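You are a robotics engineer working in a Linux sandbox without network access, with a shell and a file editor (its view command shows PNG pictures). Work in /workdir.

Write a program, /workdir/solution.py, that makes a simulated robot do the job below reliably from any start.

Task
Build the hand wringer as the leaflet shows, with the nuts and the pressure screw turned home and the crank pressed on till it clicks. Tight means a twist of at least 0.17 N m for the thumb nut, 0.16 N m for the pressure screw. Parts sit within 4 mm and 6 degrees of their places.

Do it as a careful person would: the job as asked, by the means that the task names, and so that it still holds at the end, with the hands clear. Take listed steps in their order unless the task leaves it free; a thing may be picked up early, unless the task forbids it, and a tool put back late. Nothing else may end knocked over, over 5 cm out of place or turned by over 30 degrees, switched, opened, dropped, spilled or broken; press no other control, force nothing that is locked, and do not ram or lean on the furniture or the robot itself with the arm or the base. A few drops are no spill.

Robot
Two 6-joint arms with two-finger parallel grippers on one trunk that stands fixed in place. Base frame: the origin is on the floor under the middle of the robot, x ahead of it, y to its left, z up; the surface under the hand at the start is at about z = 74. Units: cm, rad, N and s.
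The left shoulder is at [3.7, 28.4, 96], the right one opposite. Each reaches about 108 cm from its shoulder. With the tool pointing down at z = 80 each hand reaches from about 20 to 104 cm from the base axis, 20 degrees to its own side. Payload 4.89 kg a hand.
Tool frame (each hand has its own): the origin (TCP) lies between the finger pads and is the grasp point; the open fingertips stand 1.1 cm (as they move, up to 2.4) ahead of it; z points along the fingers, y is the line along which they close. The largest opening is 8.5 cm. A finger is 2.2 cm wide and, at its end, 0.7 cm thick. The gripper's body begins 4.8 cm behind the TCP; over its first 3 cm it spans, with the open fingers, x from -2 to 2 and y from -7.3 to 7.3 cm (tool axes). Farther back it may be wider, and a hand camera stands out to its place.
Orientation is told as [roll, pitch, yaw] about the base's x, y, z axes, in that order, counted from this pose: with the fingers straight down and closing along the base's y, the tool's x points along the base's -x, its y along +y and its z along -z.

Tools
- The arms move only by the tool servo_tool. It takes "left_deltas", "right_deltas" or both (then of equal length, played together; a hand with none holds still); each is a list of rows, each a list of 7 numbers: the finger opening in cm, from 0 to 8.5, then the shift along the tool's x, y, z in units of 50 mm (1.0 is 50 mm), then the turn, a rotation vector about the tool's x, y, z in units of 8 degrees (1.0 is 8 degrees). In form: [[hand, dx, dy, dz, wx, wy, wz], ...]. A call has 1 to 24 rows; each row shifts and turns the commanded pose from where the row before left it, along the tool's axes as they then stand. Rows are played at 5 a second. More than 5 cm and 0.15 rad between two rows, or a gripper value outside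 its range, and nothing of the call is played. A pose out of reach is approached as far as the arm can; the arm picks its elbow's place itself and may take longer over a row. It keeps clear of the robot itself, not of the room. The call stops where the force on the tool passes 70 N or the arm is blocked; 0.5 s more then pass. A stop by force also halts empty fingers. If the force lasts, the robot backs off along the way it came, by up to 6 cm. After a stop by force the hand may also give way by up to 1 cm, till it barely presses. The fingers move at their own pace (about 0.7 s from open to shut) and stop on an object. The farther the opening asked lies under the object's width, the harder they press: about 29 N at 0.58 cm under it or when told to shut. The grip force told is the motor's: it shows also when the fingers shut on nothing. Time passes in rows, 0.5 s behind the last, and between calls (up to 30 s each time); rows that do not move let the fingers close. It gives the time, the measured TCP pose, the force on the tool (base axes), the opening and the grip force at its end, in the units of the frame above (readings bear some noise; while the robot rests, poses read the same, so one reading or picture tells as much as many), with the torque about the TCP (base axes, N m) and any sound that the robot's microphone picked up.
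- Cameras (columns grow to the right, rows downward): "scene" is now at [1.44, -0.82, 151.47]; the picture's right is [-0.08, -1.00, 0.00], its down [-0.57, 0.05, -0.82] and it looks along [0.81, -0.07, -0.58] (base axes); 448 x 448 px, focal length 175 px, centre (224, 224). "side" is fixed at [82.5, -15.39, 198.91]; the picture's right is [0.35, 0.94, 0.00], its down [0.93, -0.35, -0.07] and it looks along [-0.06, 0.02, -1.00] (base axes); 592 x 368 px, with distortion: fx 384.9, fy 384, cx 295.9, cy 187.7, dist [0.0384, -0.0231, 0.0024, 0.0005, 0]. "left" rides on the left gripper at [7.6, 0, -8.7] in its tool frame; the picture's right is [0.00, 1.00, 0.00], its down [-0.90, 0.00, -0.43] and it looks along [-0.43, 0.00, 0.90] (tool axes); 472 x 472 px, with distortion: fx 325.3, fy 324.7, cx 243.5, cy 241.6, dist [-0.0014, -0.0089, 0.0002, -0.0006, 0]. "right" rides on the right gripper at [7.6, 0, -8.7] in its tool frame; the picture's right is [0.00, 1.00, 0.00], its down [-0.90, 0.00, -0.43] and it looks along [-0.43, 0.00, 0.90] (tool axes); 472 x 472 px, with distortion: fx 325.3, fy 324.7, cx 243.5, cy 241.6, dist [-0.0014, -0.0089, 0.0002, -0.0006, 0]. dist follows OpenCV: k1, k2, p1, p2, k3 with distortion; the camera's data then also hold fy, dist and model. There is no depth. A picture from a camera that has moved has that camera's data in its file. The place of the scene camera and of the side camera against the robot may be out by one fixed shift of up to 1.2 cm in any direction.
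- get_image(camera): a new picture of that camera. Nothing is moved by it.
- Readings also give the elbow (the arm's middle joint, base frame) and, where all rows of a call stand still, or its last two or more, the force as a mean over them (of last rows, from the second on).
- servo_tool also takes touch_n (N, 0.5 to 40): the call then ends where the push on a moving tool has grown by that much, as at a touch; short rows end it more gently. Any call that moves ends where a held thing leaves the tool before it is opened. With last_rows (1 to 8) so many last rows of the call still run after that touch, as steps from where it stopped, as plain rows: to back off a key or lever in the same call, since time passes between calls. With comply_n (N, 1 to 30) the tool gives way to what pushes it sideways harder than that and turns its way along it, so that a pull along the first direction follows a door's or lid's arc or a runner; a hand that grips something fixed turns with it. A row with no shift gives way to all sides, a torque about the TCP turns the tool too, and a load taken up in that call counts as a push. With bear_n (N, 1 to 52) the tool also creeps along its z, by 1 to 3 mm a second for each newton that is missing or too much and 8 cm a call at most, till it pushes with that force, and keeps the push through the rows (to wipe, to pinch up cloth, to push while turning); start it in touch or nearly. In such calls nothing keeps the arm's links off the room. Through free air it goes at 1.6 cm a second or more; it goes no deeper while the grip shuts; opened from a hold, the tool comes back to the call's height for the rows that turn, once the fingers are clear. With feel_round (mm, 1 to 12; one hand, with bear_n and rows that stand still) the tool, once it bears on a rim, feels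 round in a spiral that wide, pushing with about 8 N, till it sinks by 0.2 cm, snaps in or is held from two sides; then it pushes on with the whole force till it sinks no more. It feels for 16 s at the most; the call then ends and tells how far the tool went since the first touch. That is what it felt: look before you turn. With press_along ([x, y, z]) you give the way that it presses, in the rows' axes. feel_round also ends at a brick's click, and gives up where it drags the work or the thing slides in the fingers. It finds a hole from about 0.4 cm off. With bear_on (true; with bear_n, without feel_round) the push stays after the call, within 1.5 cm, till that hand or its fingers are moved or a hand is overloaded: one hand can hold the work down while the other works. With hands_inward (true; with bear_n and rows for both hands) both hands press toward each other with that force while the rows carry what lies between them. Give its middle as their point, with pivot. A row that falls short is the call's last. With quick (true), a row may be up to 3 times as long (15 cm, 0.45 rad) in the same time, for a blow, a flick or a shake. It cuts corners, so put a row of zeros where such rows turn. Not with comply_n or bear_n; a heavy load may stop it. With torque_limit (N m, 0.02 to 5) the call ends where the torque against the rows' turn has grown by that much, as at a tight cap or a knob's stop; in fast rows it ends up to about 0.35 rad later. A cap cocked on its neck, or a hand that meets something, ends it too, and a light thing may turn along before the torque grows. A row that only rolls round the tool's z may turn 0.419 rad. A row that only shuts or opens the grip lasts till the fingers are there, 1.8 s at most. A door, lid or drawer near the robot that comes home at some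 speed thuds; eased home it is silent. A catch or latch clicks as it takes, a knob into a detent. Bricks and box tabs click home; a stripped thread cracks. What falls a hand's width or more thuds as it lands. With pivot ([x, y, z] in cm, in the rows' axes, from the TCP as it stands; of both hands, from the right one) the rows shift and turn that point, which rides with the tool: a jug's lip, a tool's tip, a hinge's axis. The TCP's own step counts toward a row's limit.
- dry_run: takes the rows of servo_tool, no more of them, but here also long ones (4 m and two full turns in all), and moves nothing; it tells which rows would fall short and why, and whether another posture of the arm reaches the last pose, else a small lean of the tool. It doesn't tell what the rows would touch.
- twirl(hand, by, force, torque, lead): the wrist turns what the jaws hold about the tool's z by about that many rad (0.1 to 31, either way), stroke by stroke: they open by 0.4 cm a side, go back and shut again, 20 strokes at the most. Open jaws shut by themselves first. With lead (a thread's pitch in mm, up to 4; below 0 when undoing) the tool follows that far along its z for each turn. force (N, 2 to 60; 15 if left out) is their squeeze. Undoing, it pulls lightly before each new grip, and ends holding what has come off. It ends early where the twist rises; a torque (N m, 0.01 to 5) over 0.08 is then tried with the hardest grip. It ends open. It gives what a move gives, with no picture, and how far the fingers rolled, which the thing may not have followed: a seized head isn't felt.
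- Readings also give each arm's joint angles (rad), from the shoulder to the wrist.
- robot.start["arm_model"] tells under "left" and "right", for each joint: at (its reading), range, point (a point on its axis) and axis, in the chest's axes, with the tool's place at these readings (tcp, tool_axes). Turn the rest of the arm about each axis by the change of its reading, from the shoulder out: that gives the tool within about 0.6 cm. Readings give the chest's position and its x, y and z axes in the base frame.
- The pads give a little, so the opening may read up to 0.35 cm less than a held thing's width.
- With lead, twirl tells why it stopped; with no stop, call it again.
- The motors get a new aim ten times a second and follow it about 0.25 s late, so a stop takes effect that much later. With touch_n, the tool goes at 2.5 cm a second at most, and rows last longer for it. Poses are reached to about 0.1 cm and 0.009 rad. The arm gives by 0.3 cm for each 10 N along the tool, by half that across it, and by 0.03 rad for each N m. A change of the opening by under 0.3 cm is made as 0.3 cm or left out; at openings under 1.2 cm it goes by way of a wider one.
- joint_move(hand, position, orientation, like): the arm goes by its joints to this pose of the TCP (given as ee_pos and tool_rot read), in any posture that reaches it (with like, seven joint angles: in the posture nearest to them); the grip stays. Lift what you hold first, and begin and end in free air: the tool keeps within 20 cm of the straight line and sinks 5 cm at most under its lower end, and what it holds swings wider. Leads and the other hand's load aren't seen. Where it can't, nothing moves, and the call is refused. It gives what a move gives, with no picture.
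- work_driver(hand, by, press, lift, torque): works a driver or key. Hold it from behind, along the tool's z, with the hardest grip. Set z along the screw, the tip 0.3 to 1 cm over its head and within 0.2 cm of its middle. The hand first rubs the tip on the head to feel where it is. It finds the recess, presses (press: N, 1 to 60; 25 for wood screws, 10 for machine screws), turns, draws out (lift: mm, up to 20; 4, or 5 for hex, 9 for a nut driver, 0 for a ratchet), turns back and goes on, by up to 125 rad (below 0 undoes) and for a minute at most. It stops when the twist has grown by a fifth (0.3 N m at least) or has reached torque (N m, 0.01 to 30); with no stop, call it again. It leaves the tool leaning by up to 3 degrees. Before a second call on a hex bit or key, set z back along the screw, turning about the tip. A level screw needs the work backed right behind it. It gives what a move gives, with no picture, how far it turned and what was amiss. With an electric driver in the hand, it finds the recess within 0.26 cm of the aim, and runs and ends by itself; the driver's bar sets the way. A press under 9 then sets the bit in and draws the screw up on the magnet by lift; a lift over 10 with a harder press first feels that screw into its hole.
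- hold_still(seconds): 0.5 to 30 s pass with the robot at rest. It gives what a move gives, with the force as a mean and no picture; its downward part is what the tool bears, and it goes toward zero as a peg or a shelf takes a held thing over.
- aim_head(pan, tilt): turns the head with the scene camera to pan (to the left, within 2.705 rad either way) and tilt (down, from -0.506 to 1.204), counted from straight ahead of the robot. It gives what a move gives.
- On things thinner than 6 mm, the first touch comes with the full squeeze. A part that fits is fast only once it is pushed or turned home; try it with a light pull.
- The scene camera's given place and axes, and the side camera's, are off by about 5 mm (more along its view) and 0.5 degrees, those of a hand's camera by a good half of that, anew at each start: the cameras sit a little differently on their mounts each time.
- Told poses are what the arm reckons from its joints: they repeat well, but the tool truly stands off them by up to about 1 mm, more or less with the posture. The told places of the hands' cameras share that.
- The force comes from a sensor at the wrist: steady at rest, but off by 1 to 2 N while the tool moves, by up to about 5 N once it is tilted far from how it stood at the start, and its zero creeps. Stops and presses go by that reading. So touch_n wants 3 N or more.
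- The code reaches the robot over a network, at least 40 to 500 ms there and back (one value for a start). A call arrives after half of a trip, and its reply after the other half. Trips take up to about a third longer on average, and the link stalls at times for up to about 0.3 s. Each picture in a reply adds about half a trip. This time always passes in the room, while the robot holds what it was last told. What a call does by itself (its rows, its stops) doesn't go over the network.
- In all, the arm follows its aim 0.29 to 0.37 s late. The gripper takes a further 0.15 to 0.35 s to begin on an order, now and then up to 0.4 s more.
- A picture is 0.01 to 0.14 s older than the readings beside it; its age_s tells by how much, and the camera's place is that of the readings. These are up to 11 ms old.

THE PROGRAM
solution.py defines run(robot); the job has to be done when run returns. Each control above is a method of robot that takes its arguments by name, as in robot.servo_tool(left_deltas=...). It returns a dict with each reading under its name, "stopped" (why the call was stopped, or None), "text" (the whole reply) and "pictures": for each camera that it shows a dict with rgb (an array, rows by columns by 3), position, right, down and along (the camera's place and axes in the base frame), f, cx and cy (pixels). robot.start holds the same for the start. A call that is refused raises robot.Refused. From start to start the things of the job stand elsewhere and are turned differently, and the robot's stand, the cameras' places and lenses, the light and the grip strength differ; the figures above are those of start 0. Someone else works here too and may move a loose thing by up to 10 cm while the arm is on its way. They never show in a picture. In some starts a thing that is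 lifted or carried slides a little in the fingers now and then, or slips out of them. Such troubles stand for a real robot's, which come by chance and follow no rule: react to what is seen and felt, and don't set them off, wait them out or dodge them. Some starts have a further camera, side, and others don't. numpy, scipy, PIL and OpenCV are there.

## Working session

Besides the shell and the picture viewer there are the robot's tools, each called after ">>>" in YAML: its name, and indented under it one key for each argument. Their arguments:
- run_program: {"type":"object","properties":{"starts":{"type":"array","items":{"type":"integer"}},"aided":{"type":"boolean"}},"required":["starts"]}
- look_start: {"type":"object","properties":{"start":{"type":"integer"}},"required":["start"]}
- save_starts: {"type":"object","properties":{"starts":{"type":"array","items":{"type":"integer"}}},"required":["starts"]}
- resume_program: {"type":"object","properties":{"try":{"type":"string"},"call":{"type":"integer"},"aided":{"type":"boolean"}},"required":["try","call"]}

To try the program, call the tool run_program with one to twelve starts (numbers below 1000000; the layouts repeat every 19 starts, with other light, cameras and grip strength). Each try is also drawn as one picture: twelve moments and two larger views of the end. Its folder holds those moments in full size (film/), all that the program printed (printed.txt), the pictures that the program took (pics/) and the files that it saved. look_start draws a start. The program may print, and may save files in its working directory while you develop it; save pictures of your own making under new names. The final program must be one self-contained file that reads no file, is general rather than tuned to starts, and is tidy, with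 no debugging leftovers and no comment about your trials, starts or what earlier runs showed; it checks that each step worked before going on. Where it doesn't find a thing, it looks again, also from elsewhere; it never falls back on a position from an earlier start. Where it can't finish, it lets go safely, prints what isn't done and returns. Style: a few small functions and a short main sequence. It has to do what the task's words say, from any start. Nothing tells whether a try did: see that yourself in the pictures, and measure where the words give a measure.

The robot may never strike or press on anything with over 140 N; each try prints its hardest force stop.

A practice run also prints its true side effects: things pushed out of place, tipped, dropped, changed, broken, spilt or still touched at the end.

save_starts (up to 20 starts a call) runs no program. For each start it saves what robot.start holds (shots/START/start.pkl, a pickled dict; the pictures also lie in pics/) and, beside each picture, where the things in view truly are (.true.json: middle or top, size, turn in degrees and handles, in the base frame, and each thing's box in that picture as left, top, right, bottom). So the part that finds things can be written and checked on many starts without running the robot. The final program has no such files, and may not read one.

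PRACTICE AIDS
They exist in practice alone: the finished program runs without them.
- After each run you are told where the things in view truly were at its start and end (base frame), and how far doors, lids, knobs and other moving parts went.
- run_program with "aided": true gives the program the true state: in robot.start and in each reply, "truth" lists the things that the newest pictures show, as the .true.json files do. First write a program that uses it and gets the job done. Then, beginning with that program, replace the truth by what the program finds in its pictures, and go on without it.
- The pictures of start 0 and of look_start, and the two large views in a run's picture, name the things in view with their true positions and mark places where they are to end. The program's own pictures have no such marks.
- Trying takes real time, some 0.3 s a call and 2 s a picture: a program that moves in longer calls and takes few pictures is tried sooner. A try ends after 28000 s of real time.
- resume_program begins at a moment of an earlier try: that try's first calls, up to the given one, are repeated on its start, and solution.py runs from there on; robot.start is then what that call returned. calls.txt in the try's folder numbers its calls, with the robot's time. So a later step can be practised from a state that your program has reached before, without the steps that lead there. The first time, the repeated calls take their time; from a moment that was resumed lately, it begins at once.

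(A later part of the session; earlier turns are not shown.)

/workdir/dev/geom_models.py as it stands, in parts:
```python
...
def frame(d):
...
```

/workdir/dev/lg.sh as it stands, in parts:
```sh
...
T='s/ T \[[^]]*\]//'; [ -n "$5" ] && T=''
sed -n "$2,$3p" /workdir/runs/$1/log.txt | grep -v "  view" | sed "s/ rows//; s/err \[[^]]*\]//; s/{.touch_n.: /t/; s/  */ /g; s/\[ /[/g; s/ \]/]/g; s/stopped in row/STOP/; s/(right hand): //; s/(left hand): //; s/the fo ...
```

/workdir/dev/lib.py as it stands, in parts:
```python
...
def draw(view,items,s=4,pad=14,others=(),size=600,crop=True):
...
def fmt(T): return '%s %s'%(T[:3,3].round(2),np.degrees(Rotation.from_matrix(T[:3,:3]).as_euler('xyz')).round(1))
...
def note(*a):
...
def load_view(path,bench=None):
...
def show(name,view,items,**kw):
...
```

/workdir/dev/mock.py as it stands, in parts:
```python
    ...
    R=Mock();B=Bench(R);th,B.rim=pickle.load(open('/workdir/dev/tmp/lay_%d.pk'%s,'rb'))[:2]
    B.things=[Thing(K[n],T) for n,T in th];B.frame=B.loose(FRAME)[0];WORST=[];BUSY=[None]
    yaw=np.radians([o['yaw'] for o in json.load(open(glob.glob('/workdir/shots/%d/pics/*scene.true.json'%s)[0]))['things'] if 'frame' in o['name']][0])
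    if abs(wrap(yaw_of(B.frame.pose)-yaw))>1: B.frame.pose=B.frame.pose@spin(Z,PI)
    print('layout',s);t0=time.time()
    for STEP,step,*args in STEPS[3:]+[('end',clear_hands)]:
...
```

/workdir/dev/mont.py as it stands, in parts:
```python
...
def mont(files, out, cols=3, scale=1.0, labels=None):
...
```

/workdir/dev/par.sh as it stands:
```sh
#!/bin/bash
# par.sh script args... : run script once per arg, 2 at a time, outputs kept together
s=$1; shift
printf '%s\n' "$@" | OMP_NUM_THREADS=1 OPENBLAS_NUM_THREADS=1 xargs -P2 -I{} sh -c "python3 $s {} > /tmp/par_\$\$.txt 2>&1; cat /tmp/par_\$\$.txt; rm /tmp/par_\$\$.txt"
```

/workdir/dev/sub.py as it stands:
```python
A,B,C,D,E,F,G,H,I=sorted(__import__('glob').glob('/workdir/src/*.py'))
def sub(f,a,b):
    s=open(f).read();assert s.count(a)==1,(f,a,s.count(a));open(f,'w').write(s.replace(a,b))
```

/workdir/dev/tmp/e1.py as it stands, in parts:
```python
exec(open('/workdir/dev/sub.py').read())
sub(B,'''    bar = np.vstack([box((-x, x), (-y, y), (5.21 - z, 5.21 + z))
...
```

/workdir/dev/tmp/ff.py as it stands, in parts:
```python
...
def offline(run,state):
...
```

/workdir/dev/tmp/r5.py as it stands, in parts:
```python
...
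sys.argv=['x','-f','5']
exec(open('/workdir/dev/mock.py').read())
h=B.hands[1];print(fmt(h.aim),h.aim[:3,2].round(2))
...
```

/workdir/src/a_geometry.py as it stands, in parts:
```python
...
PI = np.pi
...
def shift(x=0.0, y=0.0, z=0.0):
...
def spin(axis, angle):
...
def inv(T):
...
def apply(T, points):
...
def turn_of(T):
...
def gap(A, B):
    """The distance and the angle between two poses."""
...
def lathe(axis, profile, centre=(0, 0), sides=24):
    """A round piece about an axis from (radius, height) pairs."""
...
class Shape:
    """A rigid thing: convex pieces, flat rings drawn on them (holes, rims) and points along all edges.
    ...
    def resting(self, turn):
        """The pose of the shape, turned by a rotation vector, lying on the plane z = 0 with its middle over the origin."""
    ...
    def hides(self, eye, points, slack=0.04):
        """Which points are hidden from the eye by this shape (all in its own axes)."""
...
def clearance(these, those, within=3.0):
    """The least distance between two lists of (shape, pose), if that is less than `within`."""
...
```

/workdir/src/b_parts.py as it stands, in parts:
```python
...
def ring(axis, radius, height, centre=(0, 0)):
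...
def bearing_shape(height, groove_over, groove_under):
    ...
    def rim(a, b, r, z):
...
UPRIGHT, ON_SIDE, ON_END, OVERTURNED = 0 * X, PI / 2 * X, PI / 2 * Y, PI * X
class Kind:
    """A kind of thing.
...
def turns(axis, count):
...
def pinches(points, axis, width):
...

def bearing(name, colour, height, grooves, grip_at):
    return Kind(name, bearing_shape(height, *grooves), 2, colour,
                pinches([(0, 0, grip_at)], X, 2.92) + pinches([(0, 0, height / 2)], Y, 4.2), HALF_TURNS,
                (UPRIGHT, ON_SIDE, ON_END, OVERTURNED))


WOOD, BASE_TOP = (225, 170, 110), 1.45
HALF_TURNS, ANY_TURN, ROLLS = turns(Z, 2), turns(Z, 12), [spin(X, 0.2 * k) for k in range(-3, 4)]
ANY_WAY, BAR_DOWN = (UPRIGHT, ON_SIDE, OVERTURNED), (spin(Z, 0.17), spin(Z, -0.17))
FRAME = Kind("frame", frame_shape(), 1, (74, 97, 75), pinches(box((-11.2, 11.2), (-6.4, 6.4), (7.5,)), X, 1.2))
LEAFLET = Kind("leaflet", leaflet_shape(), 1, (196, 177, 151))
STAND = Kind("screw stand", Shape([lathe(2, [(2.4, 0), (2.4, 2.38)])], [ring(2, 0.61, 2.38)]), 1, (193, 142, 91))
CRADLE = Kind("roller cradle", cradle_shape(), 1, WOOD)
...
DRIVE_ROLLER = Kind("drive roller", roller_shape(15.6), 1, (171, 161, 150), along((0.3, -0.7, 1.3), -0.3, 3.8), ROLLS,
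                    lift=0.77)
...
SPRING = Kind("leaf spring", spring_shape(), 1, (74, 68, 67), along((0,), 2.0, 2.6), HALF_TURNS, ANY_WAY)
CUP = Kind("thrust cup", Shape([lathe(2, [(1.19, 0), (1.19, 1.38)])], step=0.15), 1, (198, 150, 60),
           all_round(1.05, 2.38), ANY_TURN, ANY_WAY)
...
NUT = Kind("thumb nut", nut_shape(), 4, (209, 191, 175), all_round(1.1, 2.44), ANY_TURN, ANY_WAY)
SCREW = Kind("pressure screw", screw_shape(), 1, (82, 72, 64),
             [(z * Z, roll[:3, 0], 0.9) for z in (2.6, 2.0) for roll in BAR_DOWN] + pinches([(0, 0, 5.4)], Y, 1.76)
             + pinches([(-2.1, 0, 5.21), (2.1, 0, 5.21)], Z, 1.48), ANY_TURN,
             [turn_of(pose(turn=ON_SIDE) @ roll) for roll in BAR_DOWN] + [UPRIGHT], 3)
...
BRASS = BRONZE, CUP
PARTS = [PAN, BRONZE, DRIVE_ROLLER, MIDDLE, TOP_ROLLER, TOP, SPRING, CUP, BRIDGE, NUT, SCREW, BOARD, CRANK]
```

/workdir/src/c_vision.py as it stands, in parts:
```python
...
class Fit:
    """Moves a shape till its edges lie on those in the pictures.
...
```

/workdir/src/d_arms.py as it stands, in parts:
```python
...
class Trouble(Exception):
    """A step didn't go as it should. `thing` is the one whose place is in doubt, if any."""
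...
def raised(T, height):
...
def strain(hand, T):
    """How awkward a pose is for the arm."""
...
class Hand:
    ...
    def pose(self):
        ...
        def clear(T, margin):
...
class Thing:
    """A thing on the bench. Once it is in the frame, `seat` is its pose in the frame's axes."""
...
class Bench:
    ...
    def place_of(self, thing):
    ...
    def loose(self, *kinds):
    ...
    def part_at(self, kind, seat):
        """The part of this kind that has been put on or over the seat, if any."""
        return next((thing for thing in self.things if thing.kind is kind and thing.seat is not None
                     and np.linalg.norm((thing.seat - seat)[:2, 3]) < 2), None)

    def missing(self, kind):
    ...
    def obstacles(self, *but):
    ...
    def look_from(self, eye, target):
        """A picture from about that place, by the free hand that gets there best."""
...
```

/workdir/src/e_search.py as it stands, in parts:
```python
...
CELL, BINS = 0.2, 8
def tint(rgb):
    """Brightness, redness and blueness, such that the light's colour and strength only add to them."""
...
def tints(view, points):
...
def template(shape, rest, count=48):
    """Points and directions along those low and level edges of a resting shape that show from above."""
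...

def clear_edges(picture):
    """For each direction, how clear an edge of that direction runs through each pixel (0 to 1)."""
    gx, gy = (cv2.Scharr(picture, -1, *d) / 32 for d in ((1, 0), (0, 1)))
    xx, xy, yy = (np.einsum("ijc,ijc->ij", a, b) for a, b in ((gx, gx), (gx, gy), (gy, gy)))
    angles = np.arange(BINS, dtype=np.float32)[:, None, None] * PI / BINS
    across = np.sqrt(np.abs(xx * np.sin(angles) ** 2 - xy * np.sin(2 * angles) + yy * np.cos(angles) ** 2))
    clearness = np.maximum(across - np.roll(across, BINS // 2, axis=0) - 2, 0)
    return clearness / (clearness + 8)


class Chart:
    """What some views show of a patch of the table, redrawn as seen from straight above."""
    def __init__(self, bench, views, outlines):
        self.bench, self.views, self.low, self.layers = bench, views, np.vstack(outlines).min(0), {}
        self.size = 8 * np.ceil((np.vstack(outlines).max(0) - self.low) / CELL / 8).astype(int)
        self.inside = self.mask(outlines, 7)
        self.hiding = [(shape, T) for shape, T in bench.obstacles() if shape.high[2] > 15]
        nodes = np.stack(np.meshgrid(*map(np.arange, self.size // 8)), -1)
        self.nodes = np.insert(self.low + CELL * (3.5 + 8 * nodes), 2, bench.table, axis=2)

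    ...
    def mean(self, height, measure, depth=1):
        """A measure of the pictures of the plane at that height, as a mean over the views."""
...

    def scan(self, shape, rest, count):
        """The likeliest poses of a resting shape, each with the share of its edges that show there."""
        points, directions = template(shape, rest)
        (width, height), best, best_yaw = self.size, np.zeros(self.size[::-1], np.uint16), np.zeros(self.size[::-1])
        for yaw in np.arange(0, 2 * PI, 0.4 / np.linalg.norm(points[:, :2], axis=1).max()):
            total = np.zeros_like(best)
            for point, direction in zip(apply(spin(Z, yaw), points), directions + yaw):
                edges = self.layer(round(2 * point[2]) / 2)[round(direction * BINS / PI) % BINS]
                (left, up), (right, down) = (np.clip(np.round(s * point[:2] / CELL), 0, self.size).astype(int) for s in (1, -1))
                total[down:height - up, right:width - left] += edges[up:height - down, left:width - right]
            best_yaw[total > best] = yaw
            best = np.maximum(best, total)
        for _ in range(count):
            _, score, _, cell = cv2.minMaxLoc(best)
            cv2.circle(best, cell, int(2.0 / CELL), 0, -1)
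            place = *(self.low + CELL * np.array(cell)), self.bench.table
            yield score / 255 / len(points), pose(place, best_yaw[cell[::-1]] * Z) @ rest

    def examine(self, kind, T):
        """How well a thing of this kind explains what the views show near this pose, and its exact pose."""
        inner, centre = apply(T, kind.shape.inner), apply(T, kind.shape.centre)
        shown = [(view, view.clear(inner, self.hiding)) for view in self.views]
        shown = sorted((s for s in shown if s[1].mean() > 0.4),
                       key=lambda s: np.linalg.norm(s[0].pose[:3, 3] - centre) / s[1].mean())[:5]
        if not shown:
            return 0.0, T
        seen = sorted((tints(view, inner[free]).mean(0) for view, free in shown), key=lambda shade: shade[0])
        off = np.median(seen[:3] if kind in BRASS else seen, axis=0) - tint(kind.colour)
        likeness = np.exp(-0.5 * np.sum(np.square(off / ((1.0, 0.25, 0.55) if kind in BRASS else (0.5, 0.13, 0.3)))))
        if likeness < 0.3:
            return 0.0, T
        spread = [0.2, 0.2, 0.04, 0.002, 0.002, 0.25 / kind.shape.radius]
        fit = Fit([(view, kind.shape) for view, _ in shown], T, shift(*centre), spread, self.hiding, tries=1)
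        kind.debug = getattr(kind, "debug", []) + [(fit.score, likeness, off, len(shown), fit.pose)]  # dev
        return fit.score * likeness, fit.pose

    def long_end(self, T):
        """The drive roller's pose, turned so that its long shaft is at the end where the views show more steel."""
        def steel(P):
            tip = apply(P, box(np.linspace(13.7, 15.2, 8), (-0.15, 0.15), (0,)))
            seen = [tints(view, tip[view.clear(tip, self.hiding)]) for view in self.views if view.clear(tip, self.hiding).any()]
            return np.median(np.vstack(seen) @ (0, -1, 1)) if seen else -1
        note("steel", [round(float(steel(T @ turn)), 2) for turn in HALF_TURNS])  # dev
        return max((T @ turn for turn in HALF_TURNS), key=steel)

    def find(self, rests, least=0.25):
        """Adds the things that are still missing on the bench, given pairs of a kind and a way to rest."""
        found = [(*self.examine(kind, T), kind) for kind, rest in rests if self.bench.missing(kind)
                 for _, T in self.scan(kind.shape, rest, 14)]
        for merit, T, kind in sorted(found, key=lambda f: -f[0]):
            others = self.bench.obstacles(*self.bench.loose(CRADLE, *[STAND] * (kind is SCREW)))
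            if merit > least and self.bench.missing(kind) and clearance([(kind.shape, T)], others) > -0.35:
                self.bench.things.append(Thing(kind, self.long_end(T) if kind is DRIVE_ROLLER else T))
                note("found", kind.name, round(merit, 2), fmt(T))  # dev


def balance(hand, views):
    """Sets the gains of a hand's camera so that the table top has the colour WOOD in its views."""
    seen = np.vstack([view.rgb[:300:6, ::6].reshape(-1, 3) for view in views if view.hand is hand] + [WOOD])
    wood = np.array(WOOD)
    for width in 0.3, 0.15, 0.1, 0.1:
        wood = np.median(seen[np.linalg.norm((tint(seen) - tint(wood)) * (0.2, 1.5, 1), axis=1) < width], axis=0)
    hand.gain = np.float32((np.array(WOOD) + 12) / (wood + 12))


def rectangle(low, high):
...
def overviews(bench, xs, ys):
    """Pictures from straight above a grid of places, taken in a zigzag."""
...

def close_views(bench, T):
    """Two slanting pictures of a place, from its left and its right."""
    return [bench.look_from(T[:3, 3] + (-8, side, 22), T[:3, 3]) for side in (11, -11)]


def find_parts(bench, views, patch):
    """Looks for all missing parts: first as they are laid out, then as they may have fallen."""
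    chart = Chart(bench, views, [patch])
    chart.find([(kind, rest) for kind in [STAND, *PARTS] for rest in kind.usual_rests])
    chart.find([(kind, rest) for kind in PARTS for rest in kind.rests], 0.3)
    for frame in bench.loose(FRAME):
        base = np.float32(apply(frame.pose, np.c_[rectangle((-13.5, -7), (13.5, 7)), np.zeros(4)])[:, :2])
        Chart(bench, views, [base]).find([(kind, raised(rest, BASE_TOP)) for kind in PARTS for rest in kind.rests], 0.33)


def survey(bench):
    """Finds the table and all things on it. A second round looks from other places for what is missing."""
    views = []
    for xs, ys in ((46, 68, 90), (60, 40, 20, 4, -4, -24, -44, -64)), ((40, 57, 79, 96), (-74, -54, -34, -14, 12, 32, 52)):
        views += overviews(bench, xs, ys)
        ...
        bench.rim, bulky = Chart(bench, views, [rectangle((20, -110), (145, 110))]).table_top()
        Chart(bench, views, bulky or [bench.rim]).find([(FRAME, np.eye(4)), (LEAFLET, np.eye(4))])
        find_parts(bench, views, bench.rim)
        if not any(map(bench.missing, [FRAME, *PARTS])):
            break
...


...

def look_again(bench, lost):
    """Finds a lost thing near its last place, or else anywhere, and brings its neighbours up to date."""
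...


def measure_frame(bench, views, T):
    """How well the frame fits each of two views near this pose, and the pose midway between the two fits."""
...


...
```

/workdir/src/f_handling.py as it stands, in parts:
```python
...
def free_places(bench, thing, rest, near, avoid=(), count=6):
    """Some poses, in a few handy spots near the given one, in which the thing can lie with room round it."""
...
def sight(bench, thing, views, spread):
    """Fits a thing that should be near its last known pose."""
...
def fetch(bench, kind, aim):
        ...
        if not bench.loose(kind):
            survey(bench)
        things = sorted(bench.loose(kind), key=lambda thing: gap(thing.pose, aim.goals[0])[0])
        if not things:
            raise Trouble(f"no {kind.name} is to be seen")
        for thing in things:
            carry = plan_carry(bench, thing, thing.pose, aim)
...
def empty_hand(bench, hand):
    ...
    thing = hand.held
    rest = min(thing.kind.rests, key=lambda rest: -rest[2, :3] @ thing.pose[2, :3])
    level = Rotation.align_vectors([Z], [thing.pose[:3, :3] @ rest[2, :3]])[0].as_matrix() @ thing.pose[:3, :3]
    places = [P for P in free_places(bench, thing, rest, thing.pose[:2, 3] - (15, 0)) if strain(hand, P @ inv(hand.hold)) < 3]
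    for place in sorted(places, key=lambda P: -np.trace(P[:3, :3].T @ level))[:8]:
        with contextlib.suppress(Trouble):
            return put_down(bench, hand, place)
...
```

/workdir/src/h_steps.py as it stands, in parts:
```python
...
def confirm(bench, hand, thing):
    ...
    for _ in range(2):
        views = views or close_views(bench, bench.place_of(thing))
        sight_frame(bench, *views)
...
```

```bash
cd /workdir && python3 - <<'E'
exec(open('/workdir/dev/sub.py').read())
sub('/workdir/dev/mock.py',"WORST=[];BUSY=[None]\n","""WORST=[];BUSY=[None]
    for t in B.loose(SCREW):
        if abs(t.pose[2,2])<.5: t.pose=t.pose@BAR_DOWN[int(os.environ.get('ROLL',0))]
""")
E
grep -h "^stopover" runs/029*/log.txt | cut -c1-60 | sort | uniq -c | grep -v ", 0)" ; for r in 0 1; do ROLL=$r dev/par.sh "dev/mock.py -f" 2 4 5 10 11 12 14 17 2>&1 | grep -o "layout.*\|stop pressure screw [^;]*\|FAIL.*" | tr '\n' ' '; echo; done
```

```text
      1 stopover pressure screw right (-0.8, -0.2) [107.42 -40.65  7
      1 stopover pressure screw right (-0.8, -0.2) [107.43 -40.63  7
      1 stopover pressure screw right (-0.8, -0.2) [107.43 -40.65  7
      1 stopover pressure screw right (-0.8, -0.2) [107.44 -40.67  7
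      1 stopover pressure screw right (-0.8, -0.2) [107.45 -40.65  7
      1 stopover pressure screw right (-0.8, -0.2) [107.46 -40.67  7
layout 2 stop pressure screw (0, 0) layout 4 stop pressure screw (-0.2, 0) layout 5 stop pressure screw (0.2, 0) layout 10 stop pressure screw (-0.4, 0) layout 11 stop pressure screw (-0.2, 0) layout 12 stop pressure screw (-0.2, 0) layout 17 stop pressure screw (0.8, 0) layout 14 stop pressure screw (-0.8, -0.2) 
layout 2 stop pressure screw (0, 0) layout 4 stop pressure screw (-0.2, 0) layout 5 stop pressure screw (0, 0) layout 10 stop pressure screw (-0.2, 0) layout 11 stop pressure screw (-0.2, 0) layout 12 stop pressure screw (-0.4, 0) layout 17 stop pressure screw (1.0, 0) layout 14 stop pressure screw (-0.8, -0.2) 
```

```bash
cd /workdir && cat > dev/tmp/hunt.py <<'E'
exec(open('/workdir/dev/tmp/ff.py').read().split("if __name__")[0])
def odd_rests(kind):
    for rest in kind.rests:
        reach = np.abs(apply(rest, kind.shape.corners)[:, :2]).max(0)
        tilts = [[t for t in np.arange(-4, 5) * 0.7 / r if abs(t) < 0.65] for r in reach]
        for pitch, roll, height in itertools.product(*tilts, (0, BASE_TOP)):
            yield raised(kind.shape.resting(turn_of(spin(Y, pitch) @ spin(X, roll) @ rest)), height)
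for run,st,ns,kind,drop in ('029_start10',12,range(79,83),SPRING,0),('029_start11',20,range(118,122),SCREW,0):
    b=offline(run,st);V=[load_view('/workdir/runs/%s/views/%03d.pk'%(run,n),b) for n in ns]
    lost=b.loose(kind)[0];b.things.remove(lost)
    c=np.mean([v.pose[:2,3] for v in V],0);print(c,fmt(b.frame.pose));t0=time.time()
    ch=Chart(b,V,[rectangle(c-22,c+22)]);ch.hiding=[(t.shape,b.place_of(t)) for t in b.things if t.seat is not None or t.shape.high[2]>15]
    G=sorted((g for rest in odd_rests(kind) for g in ch.scan(kind.shape,rest,5)),key=lambda g:-g[0]);print(len(G),time.time()-t0)
    obs=b.obstacles();n=0;F=[]
    for k,(sc,T) in enumerate(G):
        cl=clearance([(kind.shape,T)],obs,1.0)
        if cl>-0.5:
            fit=Fit([(v,kind.shape) for v in V],T,shift(*apply(T,kind.shape.centre)),(.2,.2,.3,*[.3/kind.shape.radius]*3),ch.hiding,1)
            F.append((fit.score,k,sc,cl,fit));n+=1
            if n>=60: break
    print(time.time()-t0,k)
    for s,k,sc,cl,fit in sorted(F,key=lambda f:-f[0])[:8]: print('  ',round(s,2),k,round(sc,2),round(cl,2),round(fit.evidence),fmt(fit.pose))
    fit=max(F,key=lambda f:f[0])[-1]
    for v in V: cv2.imwrite('/tmp/h_%s_%d.png'%(run,v.number),draw(v,[(kind.shape,fit.pose)],pad=40,size=460,others=ch.hiding))
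mont(sorted(glob.glob('/tmp/h_029*.png')),'/workdir/dev/tmp/m.png',4)
E
python3 dev/tmp/hunt.py
```

```text
[77.26802869  0.72853215] [88.65 -5.69 74.02] [ -0.1  -0.  -89.9]
810 46.404675245285034
52.13518190383911 78
   0.49 0 0.6 -0.12 465 [72.84 -4.51 76.87] [150.   -0.6  42.3]
   0.49 1 0.59 -0.11 468 [72.81 -4.54 76.87] [-149.9    0.6 -137.7]
   0.49 3 0.57 0.41 466 [72.81 -4.54 76.87] [150.1  -0.8  42.3]
   0.49 6 0.54 -0.5 466 [72.79 -4.55 76.88] [-149.9    0.5 -137.8]
   0.48 8 0.51 -0.49 468 [72.8  -4.54 76.88] [149.9  -0.4  42.2]
   0.48 2 0.58 0.2 465 [72.91 -4.46 76.87] [150.2  -0.8  42.3]
   0.48 4 0.57 0.39 468 [72.87 -4.5  76.86] [-150.2    0.9 -137.7]
   0.48 5 0.55 0.19 468 [72.91 -4.46 76.87] [-150.2    0.8 -137.7]
[ 71.23086989 -12.69082112] [ 71.25 -12.64  74.06] [ -0.1  -0.  -89.3]
550 9.671303272247314
13.181800127029419 115
   0.56 1 0.57 0.19 66 [ 66.48 -17.22  77.32] [ 115.3   -6.7 -105.1]
   0.56 3 0.54 0.23 66 [ 66.48 -17.21  77.34] [ 115.5   -7.3 -105.4]
   0.56 0 0.57 0.18 66 [ 66.47 -17.25  77.31] [ 115.4   -3.1 -103.8]
   0.55 16 0.51 0.23 66 [ 66.45 -17.25  77.34] [ 115.8   -2.4 -103.5]
   0.53 9 0.52 -0.3 67 [ 66.65 -17.33  76.87] [ 109.5   -7.  -105.2]
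   0.51 6 0.53 -0.35 66 [ 66.7  -17.58  76.39] [ 105.2   -3.1 -105.7]
   0.5 2 0.54 -0.35 66 [ 66.71 -17.65  76.26] [ 103.8    2.9 -104.8]
   0.49 30 0.48 0.49 67 [ 66.59 -17.18  77.27] [ 113.   -14.  -106.8]
```

View /workdir/dev/tmp/m.png

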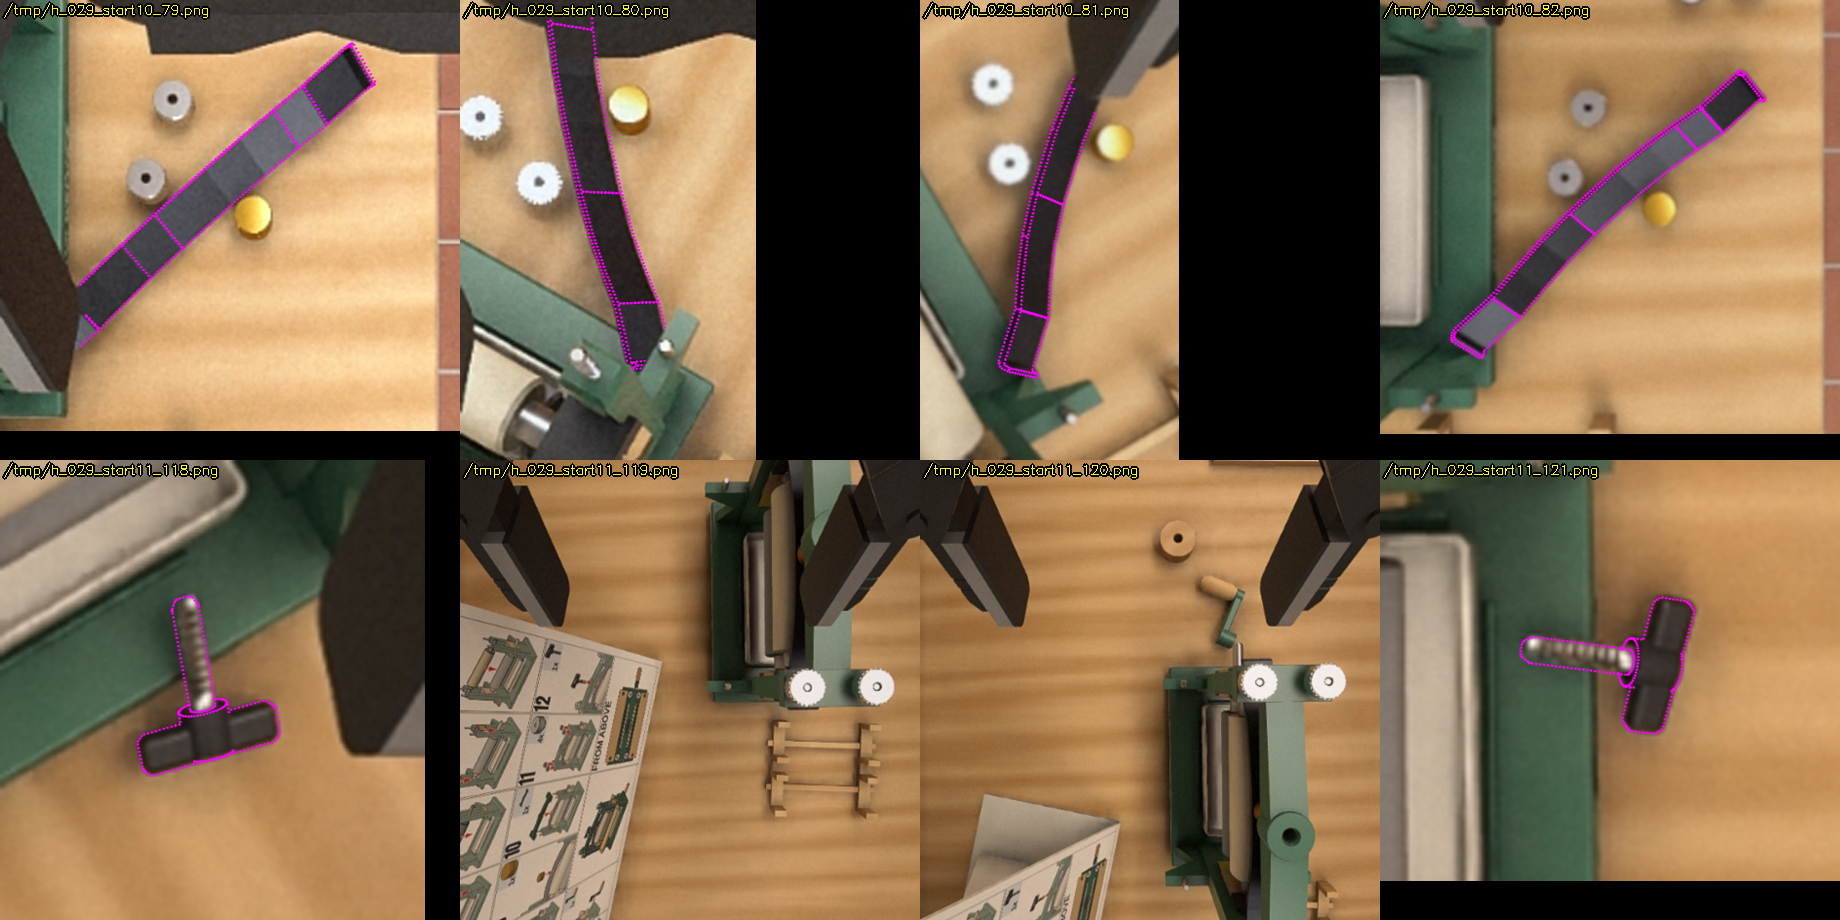

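```bash
cd /workdir && cat > dev/tmp/e1.py <<'E'
exec(open('/workdir/dev/sub.py').read())
sub(E,'''        self.hiding = [(shape, T) for shape, T in bench.obstacles() if shape.high[2] > 15]
''','''        self.hiding = bench.obstacles(*bench.loose(STAND, CRADLE, *PARTS))
''')
s=open(E).read()
a,b=s.index('    def scan(self'),s.index('    def long_end(')
s=s[:a]+'''    def scan(self, shape, rest, count):
        """The likeliest poses of a resting shape, each with the share of its edges that show there."""
        points, directions = template(shape, rest)
        layers = [self.layer(round(2 * height) / 2) for height in points[:, 2]]
        (width, height), best, best_yaw = self.size, np.zeros(self.size[::-1], np.uint16), np.zeros(self.size[::-1])
        for yaw in np.arange(0, 2 * PI, 0.4 / np.linalg.norm(points[:, :2], axis=1).max()):
            total, cells = np.zeros_like(best), np.round(apply(spin(Z, yaw), points)[:, :2] / CELL).astype(int)
            margins = np.hstack([np.clip(sign * cells, 0, self.size) for sign in (1, -1)]).tolist()
            bins = np.round((directions + yaw) * BINS / PI).astype(int) % BINS
            for layer, k, (left, up, right, down) in zip(layers, bins, margins):
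                total[down:height - up, right:width - left] += layer[k, up:height - down, left:width - right]
            best_yaw[total > best] = yaw
            best = np.maximum(best, total)
        for _ in range(count):
            _, score, _, cell = cv2.minMaxLoc(best)
            cv2.circle(best, cell, int(2.0 / CELL), 0, -1)
            place = *(self.low + CELL * np.array(cell)), self.bench.table
            yield score / 255 / len(points), pose(place, best_yaw[cell[::-1]] * Z) @ rest

    def showing(self, kind, T):
        """The nearest few views that show a thing at this pose, each with the points inside it that are in sight."""
        inner = apply(T, kind.shape.inner)
        shown = [(view, inner[view.clear(inner, self.hiding)]) for view in self.views]
        return sorted(((view, points) for view, points in shown if len(points) > 0.4 * len(inner)),
                      key=lambda s: np.linalg.norm(s[0].pose[:3, 3] - inner.mean(0)) / len(s[1]))[:5]

    def examine(self, kind, T, flat=True):
        """How well a thing of this kind explains what the views show near this pose, and its exact pose."""
        shown = self.showing(kind, T)
        seen = sorted((tints(view, points).mean(0) for view, points in shown), key=lambda shade: shade[0])
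        off = np.median(seen[:3] if kind in BRASS else seen, axis=0) - tint(kind.colour) if seen else np.inf
        tolerance = np.array((1.0, 0.25, 0.55) if kind in BRASS else (0.5, 0.13, 0.3)) * (1 if flat else 2)
        likeness = np.exp(-0.5 * np.sum(np.square(off / tolerance)))
        if likeness < 0.3:
            return 0.0, T
        spread = [0.2, 0.2, 0.04, 0.002, 0.002, 0.25 / kind.shape.radius]
        fit = fit_near([view for view, _ in shown], kind.shape, T, spread if flat else None, self.hiding)
        kind.debug = getattr(kind, "debug", []) + [(fit.score, likeness, off, len(shown), fit.pose)]  # dev
        return fit.score * likeness, fit.pose

    def guesses(self, kind, hints):
        """The likeliest poses of a thing that may lie in any way, the best first."""
        scanned = [found for rest in odd_rests(kind) for found in self.scan(kind.shape, rest, 8)]
        likely = []
        for _, T in sorted(scanned, key=lambda found: -found[0]):
            if len(likely) < 100 and sum(same_place(kind, T, P) for P in likely) < 8 and can_lie(self.bench, kind, T, 0.5):
                likely.append(T)
        examined = sorted((self.examine(kind, T, False) for T in hints + likely), key=lambda found: -found[0])
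        note("guesses", kind.name, [(round(m, 2), fmt(T)) for k, (m, T) in enumerate(examined[:30]) if not any(same_place(kind, T, P) for _, P in examined[:k])])  # dev
        return [T for merit, T in examined if merit > 0.2 and can_lie(self.bench, kind, T, 0.5)]

'''+s[b:]
a,b=s.index('    def find(self'),s.index('def balance(')
s=s[:a]+'''    def find(self, kinds):
        """Adds those things of these kinds that are still missing on the bench and lie as they are laid out."""
        found = [(*self.examine(kind, T), kind) for kind in kinds if self.bench.missing(kind)
                 for rest in kind.usual_rests for _, T in self.scan(kind.shape, rest, 14)]
        for merit, T, kind in sorted(found, key=lambda f: -f[0]):
            if merit > 0.25 and self.bench.missing(kind) and room_for(self.bench, kind, T) > -0.35:
                self.add(kind, T)
                note("   merit", round(merit, 2))  # dev

    def add(self, kind, T):
        self.bench.things.append(Thing(kind, self.long_end(T) if kind is DRIVE_ROLLER else T))
        note("found", kind.name, fmt(T))  # dev


'''+s[b:]
a,b=s.index('def find_parts('),s.index('def survey(')
s=s[:a]+s[b:]
a,b=s.index('def look_again('),s.index('def measure_frame(')
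s=s[:a]+'''def hunt(bench, chart, kind, hints):
    """Looks in a chart for a thing that may have fallen, and checks the likeliest places from close by."""
    guesses, centre = chart.guesses(kind, hints), kind.shape.centre
    flips = [np.eye(4)] + [pose(centre, PI * axis) @ shift(*-centre) for axis in (X, Y, Z)]
    for _ in range(3):
        if guesses and bench.missing(kind):
            here = [T for T in guesses if same_place(kind, T, guesses[0])]
            guesses = [T for T in guesses if not same_place(kind, T, guesses[0])]
            views = close_views(bench, apply(here[0], centre))
            fits = [fit_near(views, kind.shape, T @ flip, None, bench.obstacles()) for T in here[:8] for flip in flips]
            fit = max(fits, key=lambda fit: fit.evidence * (fit.score - 0.15))
            note("close look", [(round(f.score, 2), round(f.evidence), fmt(f.pose)) for f in sorted(fits, key=lambda fit: -fit.evidence * (fit.score - 0.15))[:12:3]])  # dev
            [show("hunt", view, [(kind.shape, fit.pose)], others=bench.obstacles()) for view in views]  # dev
            if fit.score > 0.27 and fit.evidence > 15 and can_lie(bench, kind, fit.pose, 0.5):
                chart.add(kind, fit.pose)


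def search(bench, kind, near, hints=()):
    """Looks for a missing part patch by patch, starting at a place. Parts that have left their places count as missing."""
    low, high = bench.rim.min(0) + 18, bench.rim.max(0) - 18
    grid = itertools.product(np.linspace(low[0], high[0], 2), np.linspace(low[1], high[1], 4))
    for middle in [near, *sorted(map(np.array, grid), key=lambda place: np.linalg.norm(place - near))]:
        x, y = middle = np.clip(middle, low - 8, high + 8)
        views = overviews(bench, np.clip((x - 11, x + 11), 40, 96), (y + 11, y - 11))
        chart = Chart(bench, views, [cv2.intersectConvexConvex(rectangle(middle - 25, middle + 25), bench.rim)[1][:, 0]])
        gone = [thing for thing in bench.loose(*PARTS) if np.abs(thing.pose[:2, 3] - middle).max() < 17
                and len(chart.showing(thing.kind, thing.pose)) > 1 and chart.examine(thing.kind, thing.pose, False)[0] < 0.25]
        note("search", middle.round(), "gone:", [thing.kind.name for thing in gone])  # dev
        bench.things = [thing for thing in bench.things if thing not in gone]
        for thing in gone:
            hunt(bench, chart, thing.kind, [thing.pose])
        if bench.missing(kind):
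            hunt(bench, chart, kind, list(hints))
        if not bench.missing(kind):
            return
    raise Trouble(f"a {kind.name} is nowhere to be seen")


def look_again(bench, lost):
    """Finds a thing that isn't where it was. It may just have fallen straight down."""
    bench.things.remove(lost)
    drops = (raised(lost.pose, -depth) for depth in np.arange(0, 50, 0.25))
    search(bench, lost.kind, lost.pose[:2, 3], [next((T for T in drops if gap_under(bench, lost.kind, T) < 0), lost.pose)])


'''+s[b:]
open(E,'w').write(s)
sub(E,'''def close_views(bench, T):
    """Two slanting pictures of a place, from its left and its right."""
    return [bench.look_from(T[:3, 3] + (-8, side, 22), T[:3, 3]) for side in (11, -11)]
''','''def close_views(bench, place):
    """Two slanting pictures of a place, from sides that are well apart and not hidden."""
    views, eyes = [], [place + apply(turn, (-13, 0, 22)) for turn in turns(Z, 8)]
    for wish in place + (-9, 10, 22), place + (-9, -10, 22):
        def awkward(eye):
            hidden = any(shape.hides(apply(inv(T), eye), apply(inv(T), [place + Z]))[0] for shape, T in bench.obstacles())
            return np.linalg.norm(eye - wish) + 30 * hidden
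        for eye in sorted(eyes, key=awkward):
            eyes = [other for other in eyes if other is not eye]
            with contextlib.suppress(Trouble):
                views.append(bench.look_from(eye, place))
                break
    return views
''')
sub(E,'''def clear_edges(picture):''','''def odd_rests(kind):
    """The ways in which a thing may lie after a fall: flat or leaning, on the table or on something low."""
    yield from kind.usual_rests
    for rest in kind.rests:
        reaches = np.abs(apply(rest, kind.shape.corners)[:, :2]).max(0)
        tilts = [[tilt for tilt in np.arange(-4, 5) * 0.7 / reach if abs(tilt) < 0.65] for reach in reaches]
        for pitch, roll, height in itertools.product(*tilts, (0, BASE_TOP)):
            yield raised(kind.shape.resting(turn_of(spin(Y, pitch) @ spin(X, roll) @ rest)), height)


def same_place(kind, A, B):
    return np.linalg.norm(apply(A, kind.shape.centre) - apply(B, kind.shape.centre)) < 2.5


def room_for(bench, kind, T):
    """The clearance between a thing at this pose and all known things but those that it may be laid out in."""
    return clearance([(kind.shape, T)], bench.obstacles(*bench.loose(CRADLE, *[STAND] * (kind is SCREW))))


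def gap_under(bench, kind, T):
    """How far a thing at this pose is from anything that could bear it."""
    return min(clearance([(kind.shape, T)], bench.obstacles()), apply(T, kind.shape.corners)[:, 2].min() - bench.table)


def can_lie(bench, kind, T, slack):
    return room_for(bench, kind, T) > -slack and gap_under(bench, kind, T) < slack


def fit_near(views, shape, T, spread, others):
    """Fits a shape near a pose. Without a spread it is a little free in all ways."""
    spread = spread or [0.2, 0.2, 0.2, *np.minimum(0.3, 0.6 / np.ptp(apply(T, shape.corners), axis=0)[[1, 0, 0]])]
    return Fit([(view, shape) for view in views], T, shift(*apply(T, shape.centre)), spread, others, tries=1)


def clear_edges(picture):''')
sub(E,'''        Chart(bench, views, bulky or [bench.rim]).find([(FRAME, np.eye(4)), (LEAFLET, np.eye(4))])
        find_parts(bench, views, bench.rim)
''','''        Chart(bench, views, bulky or [bench.rim]).find([FRAME, LEAFLET])
        Chart(bench, views, [bench.rim]).find([STAND, *PARTS])
''')
sub(H,'close_views(bench, bench.place_of(thing))','close_views(bench, bench.place_of(thing)[:3, 3])')
sub(F,'''            survey(bench)
        things = sorted(bench.loose(kind), key=lambda thing: gap(thing.pose, aim.goals[0])[0])
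        if not things:
            raise Trouble(f"no {kind.name} is to be seen")
''','''            search(bench, kind, bench.frame.pose[:2, 3])
        things = sorted(bench.loose(kind), key=lambda thing: gap(thing.pose, aim.goals[0])[0])
''')
E
python3 dev/tmp/e1.py; grep -n "FRAME = \|LEAFLET = \|def resting" -A3 src/a_geometry.py src/b_parts.py | head -20; python3 -c "
exec(open('/workdir/dev/lib.py').read())
print(FRAME.usual_rests[0].round(2),LEAFLET.usual_rests[0].round(2))"
```

```text
src/a_geometry.py:136:    def resting(self, turn):
src/a_geometry.py-137-        """The pose of the shape, turned by a rotation vector, lying on the plane z = 0 with its middle over the origin."""
src/a_geometry.py-138-        T = pose(turn=turn)
src/a_geometry.py-139-        return shift(*-apply(T, self.centre)[:2], -apply(T, self.corners)[:, 2].min()) @ T
--
src/b_parts.py:169:FRAME = Kind("frame", frame_shape(), 1, (74, 97, 75), pinches(box((-11.2, 11.2), (-6.4, 6.4), (7.5,)), X, 1.2))
src/b_parts.py:170:LEAFLET = Kind("leaflet", leaflet_shape(), 1, (196, 177, 151))
src/b_parts.py-171-STAND = Kind("screw stand", Shape([lathe(2, [(2.4, 0), (2.4, 2.38)])], [ring(2, 0.61, 2.38)]), 1, (193, 142, 91))
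src/b_parts.py-172-CRADLE = Kind("roller cradle", cradle_shape(), 1, WOOD)
src/b_parts.py-173-PAN = Kind("drip pan", pan_shape(), 1, (231, 214, 191), along((0, -2, 2, -6, 6), 1.65, 5.55), HALF_TURNS, ANY_WAY)
[[1. 0. 0. 0.]
 [0. 1. 0. 0.]
 [0. 0. 1. 0.]
 [0. 0. 0. 1.]] [[ 1.   0.   0.   0. ]
 [ 0.   1.   0.  -0.1]
 [ 0.   0.   1.   0. ]
 [ 0.   0.   0.   1. ]]
```

```bash
cd /workdir && cat > dev/tmp/e1.py <<'E'
exec(open('/workdir/dev/sub.py').read())
s=open(E).read()
a,b=s.index('def fit_near('),s.index('def clear_edges(')
open(E,'w').write(s[:a]+'''def laid_flat(bench, kind, T):
    """The pose nearest to T in which the thing lies flat, on the table if it is about that low."""
    up = T[:3, :3] @ max((rest[2, :3] for rest in kind.rests), key=lambda up: up @ T[2, :3])
    flat = kind.shape.resting(turn_of(pose(turn=Rotation.align_vectors([Z], [up])[0].as_rotvec()) @ T))
    x, y, z = apply(T, kind.shape.centre) - apply(flat, kind.shape.centre)
    return shift(x, y, z if z > bench.table + 0.6 else bench.table) @ flat


def fit_lying(views, shape, T, others, flat):
    """Fits a shape near a pose: either as it lies there, or a little free in all ways."""
    if flat:
        axes, spread = shift(*apply(T, shape.centre)), [0.2, 0.2, 0.04, 0.002, 0.002, 0.25 / shape.radius]
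    else:
        size = shape.high - shape.low
        axes, spread = T @ shift(*shape.centre), [0.2] * 3 + [0.6 / np.delete(size, k).max() for k in range(3)]
    return Fit([(view, shape) for view in views], T, axes, spread, others, tries=1)


'''+s[b:])
sub(E,'''        spread = [0.2, 0.2, 0.04, 0.002, 0.002, 0.25 / kind.shape.radius]
        fit = fit_near([view for view, _ in shown], kind.shape, T, spread if flat else None, self.hiding)
''','''        fit = fit_lying([view for view, _ in shown], kind.shape, T, self.hiding, flat)
''')
sub(E,'''            views = close_views(bench, apply(here[0], centre))
            fits = [fit_near(views, kind.shape, T @ flip, None, bench.obstacles()) for T in here[:8] for flip in flips]
            fit = max(fits, key=lambda fit: fit.evidence * (fit.score - 0.15))
            note("close look", [(round(f.score, 2), round(f.evidence), fmt(f.pose)) for f in sorted(fits, key=lambda fit: -fit.evidence * (fit.score - 0.15))[:12:3]])  # dev
            [show("hunt", view, [(kind.shape, fit.pose)], others=bench.obstacles()) for view in views]  # dev
            if fit.score > 0.27 and fit.evidence > 15 and can_lie(bench, kind, fit.pose, 0.5):
''','''            fit = inspect(bench, kind, here[:8], close_views(bench, apply(here[0], kind.shape.centre)))
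            if fit.score > 0.27 and fit.evidence > 15 and can_lie(bench, kind, fit.pose, 0.5):
''')
sub(E,'''def hunt(bench, chart, kind, hints):''','''def inspect(bench, kind, guesses, views):
    """The best fit of a thing near the guessed poses, any way round. Lying flat has the benefit of the doubt."""
    centre, others = kind.shape.centre, bench.obstacles()
    flips = [pose(centre, PI * axis) @ shift(*-centre) for axis in (0 * X, X, Y, Z)]
    free = [fit_lying(views, kind.shape, T @ flip, others, False) for T in guesses for flip in flips]
    flat = [fit_lying(views, kind.shape, laid_flat(bench, kind, fit.pose), others, True) for fit in free]
    fit = max(free + flat, key=lambda fit: fit.evidence * (fit.score - (0.15 if fit in flat else 0.21)))
    note("close look", fit in flat, round(fit.score, 2), round(fit.evidence), fmt(fit.pose), [(round(f.score, 2), round(f.evidence), f.pose[2, :3].round(1).tolist()) for fs in (free, flat) for k, f in enumerate(fs) if all(g.pose[2, :3] @ f.pose[2, :3] < .8 or g.score <= f.score for g in fs) and f.score > .25][:8])  # dev
    [show("hunt", view, [(kind.shape, fit.pose)], others=others) for view in views]  # dev
    return fit


def hunt(bench, chart, kind, hints):''')
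sub(E,'''    guesses, centre = chart.guesses(kind, hints), kind.shape.centre
    flips = [np.eye(4)] + [pose(centre, PI * axis) @ shift(*-centre) for axis in (X, Y, Z)]
''','''    guesses = chart.guesses(kind, hints)
''')
sub(F,'''    rest = min(thing.kind.rests, key=lambda rest: -rest[2, :3] @ thing.pose[2, :3])
    level = Rotation.align_vectors([Z], [thing.pose[:3, :3] @ rest[2, :3]])[0].as_matrix() @ thing.pose[:3, :3]
    places = [P for P in free_places(bench, thing, rest, thing.pose[:2, 3] - (15, 0)) if strain(hand, P @ inv(hand.hold)) < 3]
    for place in sorted(places, key=lambda P: -np.trace(P[:3, :3].T @ level))[:8]:
''','''    rest = thing.shape.resting(turn_of(laid_flat(bench, thing.kind, thing.pose)))
    places = [P for P in free_places(bench, thing, rest, thing.pose[:2, 3] - (15, 0)) if strain(hand, P @ inv(hand.hold)) < 3]
    for place in sorted(places, key=lambda P: gap(P, rest)[1])[:8]:
''')
sub(B,'''def bearing(name, colour, height, grooves, grip_at):
    return Kind(name, bearing_shape(height, *grooves), 2, colour,
                pinches([(0, 0, grip_at)], X, 2.92) + pinches([(0, 0, height / 2)], Y, 4.2), HALF_TURNS,
                (UPRIGHT, ON_SIDE, ON_END, OVERTURNED))
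''','''def bearing(name, colour, height, grooves, grip_at):
    return Kind(name, bearing_shape(height, *grooves), 2, colour,
                pinches([(0, 0, grip_at)], X, 2.92) + pinches([(0, 0, height / 2)], Y, 4.2), HALF_TURNS,
                (UPRIGHT, ON_SIDE, ON_END, OVERTURNED))
''')
sub(B,'Shape([lathe(2, [(1.19, 0), (1.19, 1.38)])], step=0.15)','Shape([lathe(2, [(1.19, 0), (1.19, 1.38)])], [ring(2, 0.36, 0)], 0.15)')
sub(D,'''        """The part of this kind that has been put on or over the seat, if any."""
''','''        """The part of this kind that has been put on or over the seat, or has fallen right into it, if any."""
        for thing, turn in itertools.product(self.loose(kind), kind.alike):
            if np.less(gap(thing.pose, self.frame.pose @ seat @ turn), (0.35, 0.27 if kind.alike is ANY_TURN else 0.11)).all():
                thing.seat = seat @ turn
''')
E
python3 dev/tmp/e1.py; cat > dev/tmp/hunt2.py <<'E'
exec(open('/workdir/dev/tmp/ff.py').read().split("if __name__")[0])
note=print
for run,st,ns,kind in ('029_start10',12,range(79,83),SPRING),('029_start11',20,range(118,122),SCREW),('028_start15',3,range(41,45),NUT):
    b=offline(run,st);V=[load_view('/workdir/runs/%s/views/%03d.pk'%(run,n),b) for n in ns]
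    c=np.mean([v.pose[:2,3] for v in V],0);t0=time.time()
    lost=min(b.loose(kind),key=lambda t:np.linalg.norm(t.pose[:2,3]-c));b.things.remove(lost)
    ch=Chart(b,V,[rectangle(c-25,c+25)])
    print([(t.kind.name,round(ch.examine(t.kind,t.pose,False)[0],2),len(ch.showing(t.kind,t.pose))) for t in b.loose(*PARTS) if np.abs(t.pose[:2,3]-c).max()<17])
    ch.guesses(kind,[]);print(time.time()-t0)
E
python3 dev/tmp/hunt2.py | sed 's/np.float64//g'
```

```text
[('thrust cup', (0.53), 4), ('thumb nut', (0.47), 4), ('thumb nut', (0.48), 4)]
guesses leaf spring [((0.48), '[72.82 -4.54 76.87] [150.2  -0.7  42.3]'), ((0.35), '[70.43 -6.65 77.04] [-151.7   -5.9 -141.1]'), ((0.33), '[68.5  -8.49 76.85] [152.4   4.3  39.2]')]
34.04139161109924
[]
guesses pressure screw [((0.57), '[ 66.48 -17.22  77.32] [ 115.4   -6.6 -105. ]'), ((0.34), '[ 57.27 -14.92  77.2 ] [113.9   4.3  75.3]'), ((0.33), '[ 73.99 -13.98  74.06] [-5.2  2.4 91.4]'), ((0.3), '[ 74.28 -36.77  75.07] [  93.3    1.8 -116.8]'), ((0.28), '[87.41  2.86 75.51] [-1.8 15.3 92.2]'), ((0.28), '[ 63.75 -11.18  76.57] [101.7 -27.5  -9.5]'), ((0.26), '[ 68.14 -10.83  73.97] [  2.4   2.8 -88.9]')]
11.475549459457397
[('thumb nut', (0.02), 4), ('bronze bearing', (0.65), 2), ('thumb nut', (0.65), 4), ('thumb nut', (0.67), 2), ('thrust cup', (0.65), 3), ('top bearing', (0.58), 4), ('middle bearing', (0.57), 2), ('crank', (0.47), 4), ('middle bearing', (0.56), 3), ('pressure screw', (0.57), 2)]
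guesses thumb nut [((0.41), '[68.12 -2.87 75.44] [-2.3  0.2 56.3]'), ((0.37), '[ 65.42 -19.31  75.03] [-12.5  -1.2 151. ]'), ((0.26), '[ 59.77 -35.3   77.36] [ 145.5   45.4 -145.3]'), ((0.26), '[ 70.16 -19.35  75.99] [-175.6   35.6  176.7]'), ((0.19), '[ 57.7  -24.77  76.25] [ 45.9 -43.5  67.1]')]
4.560952186584473
```

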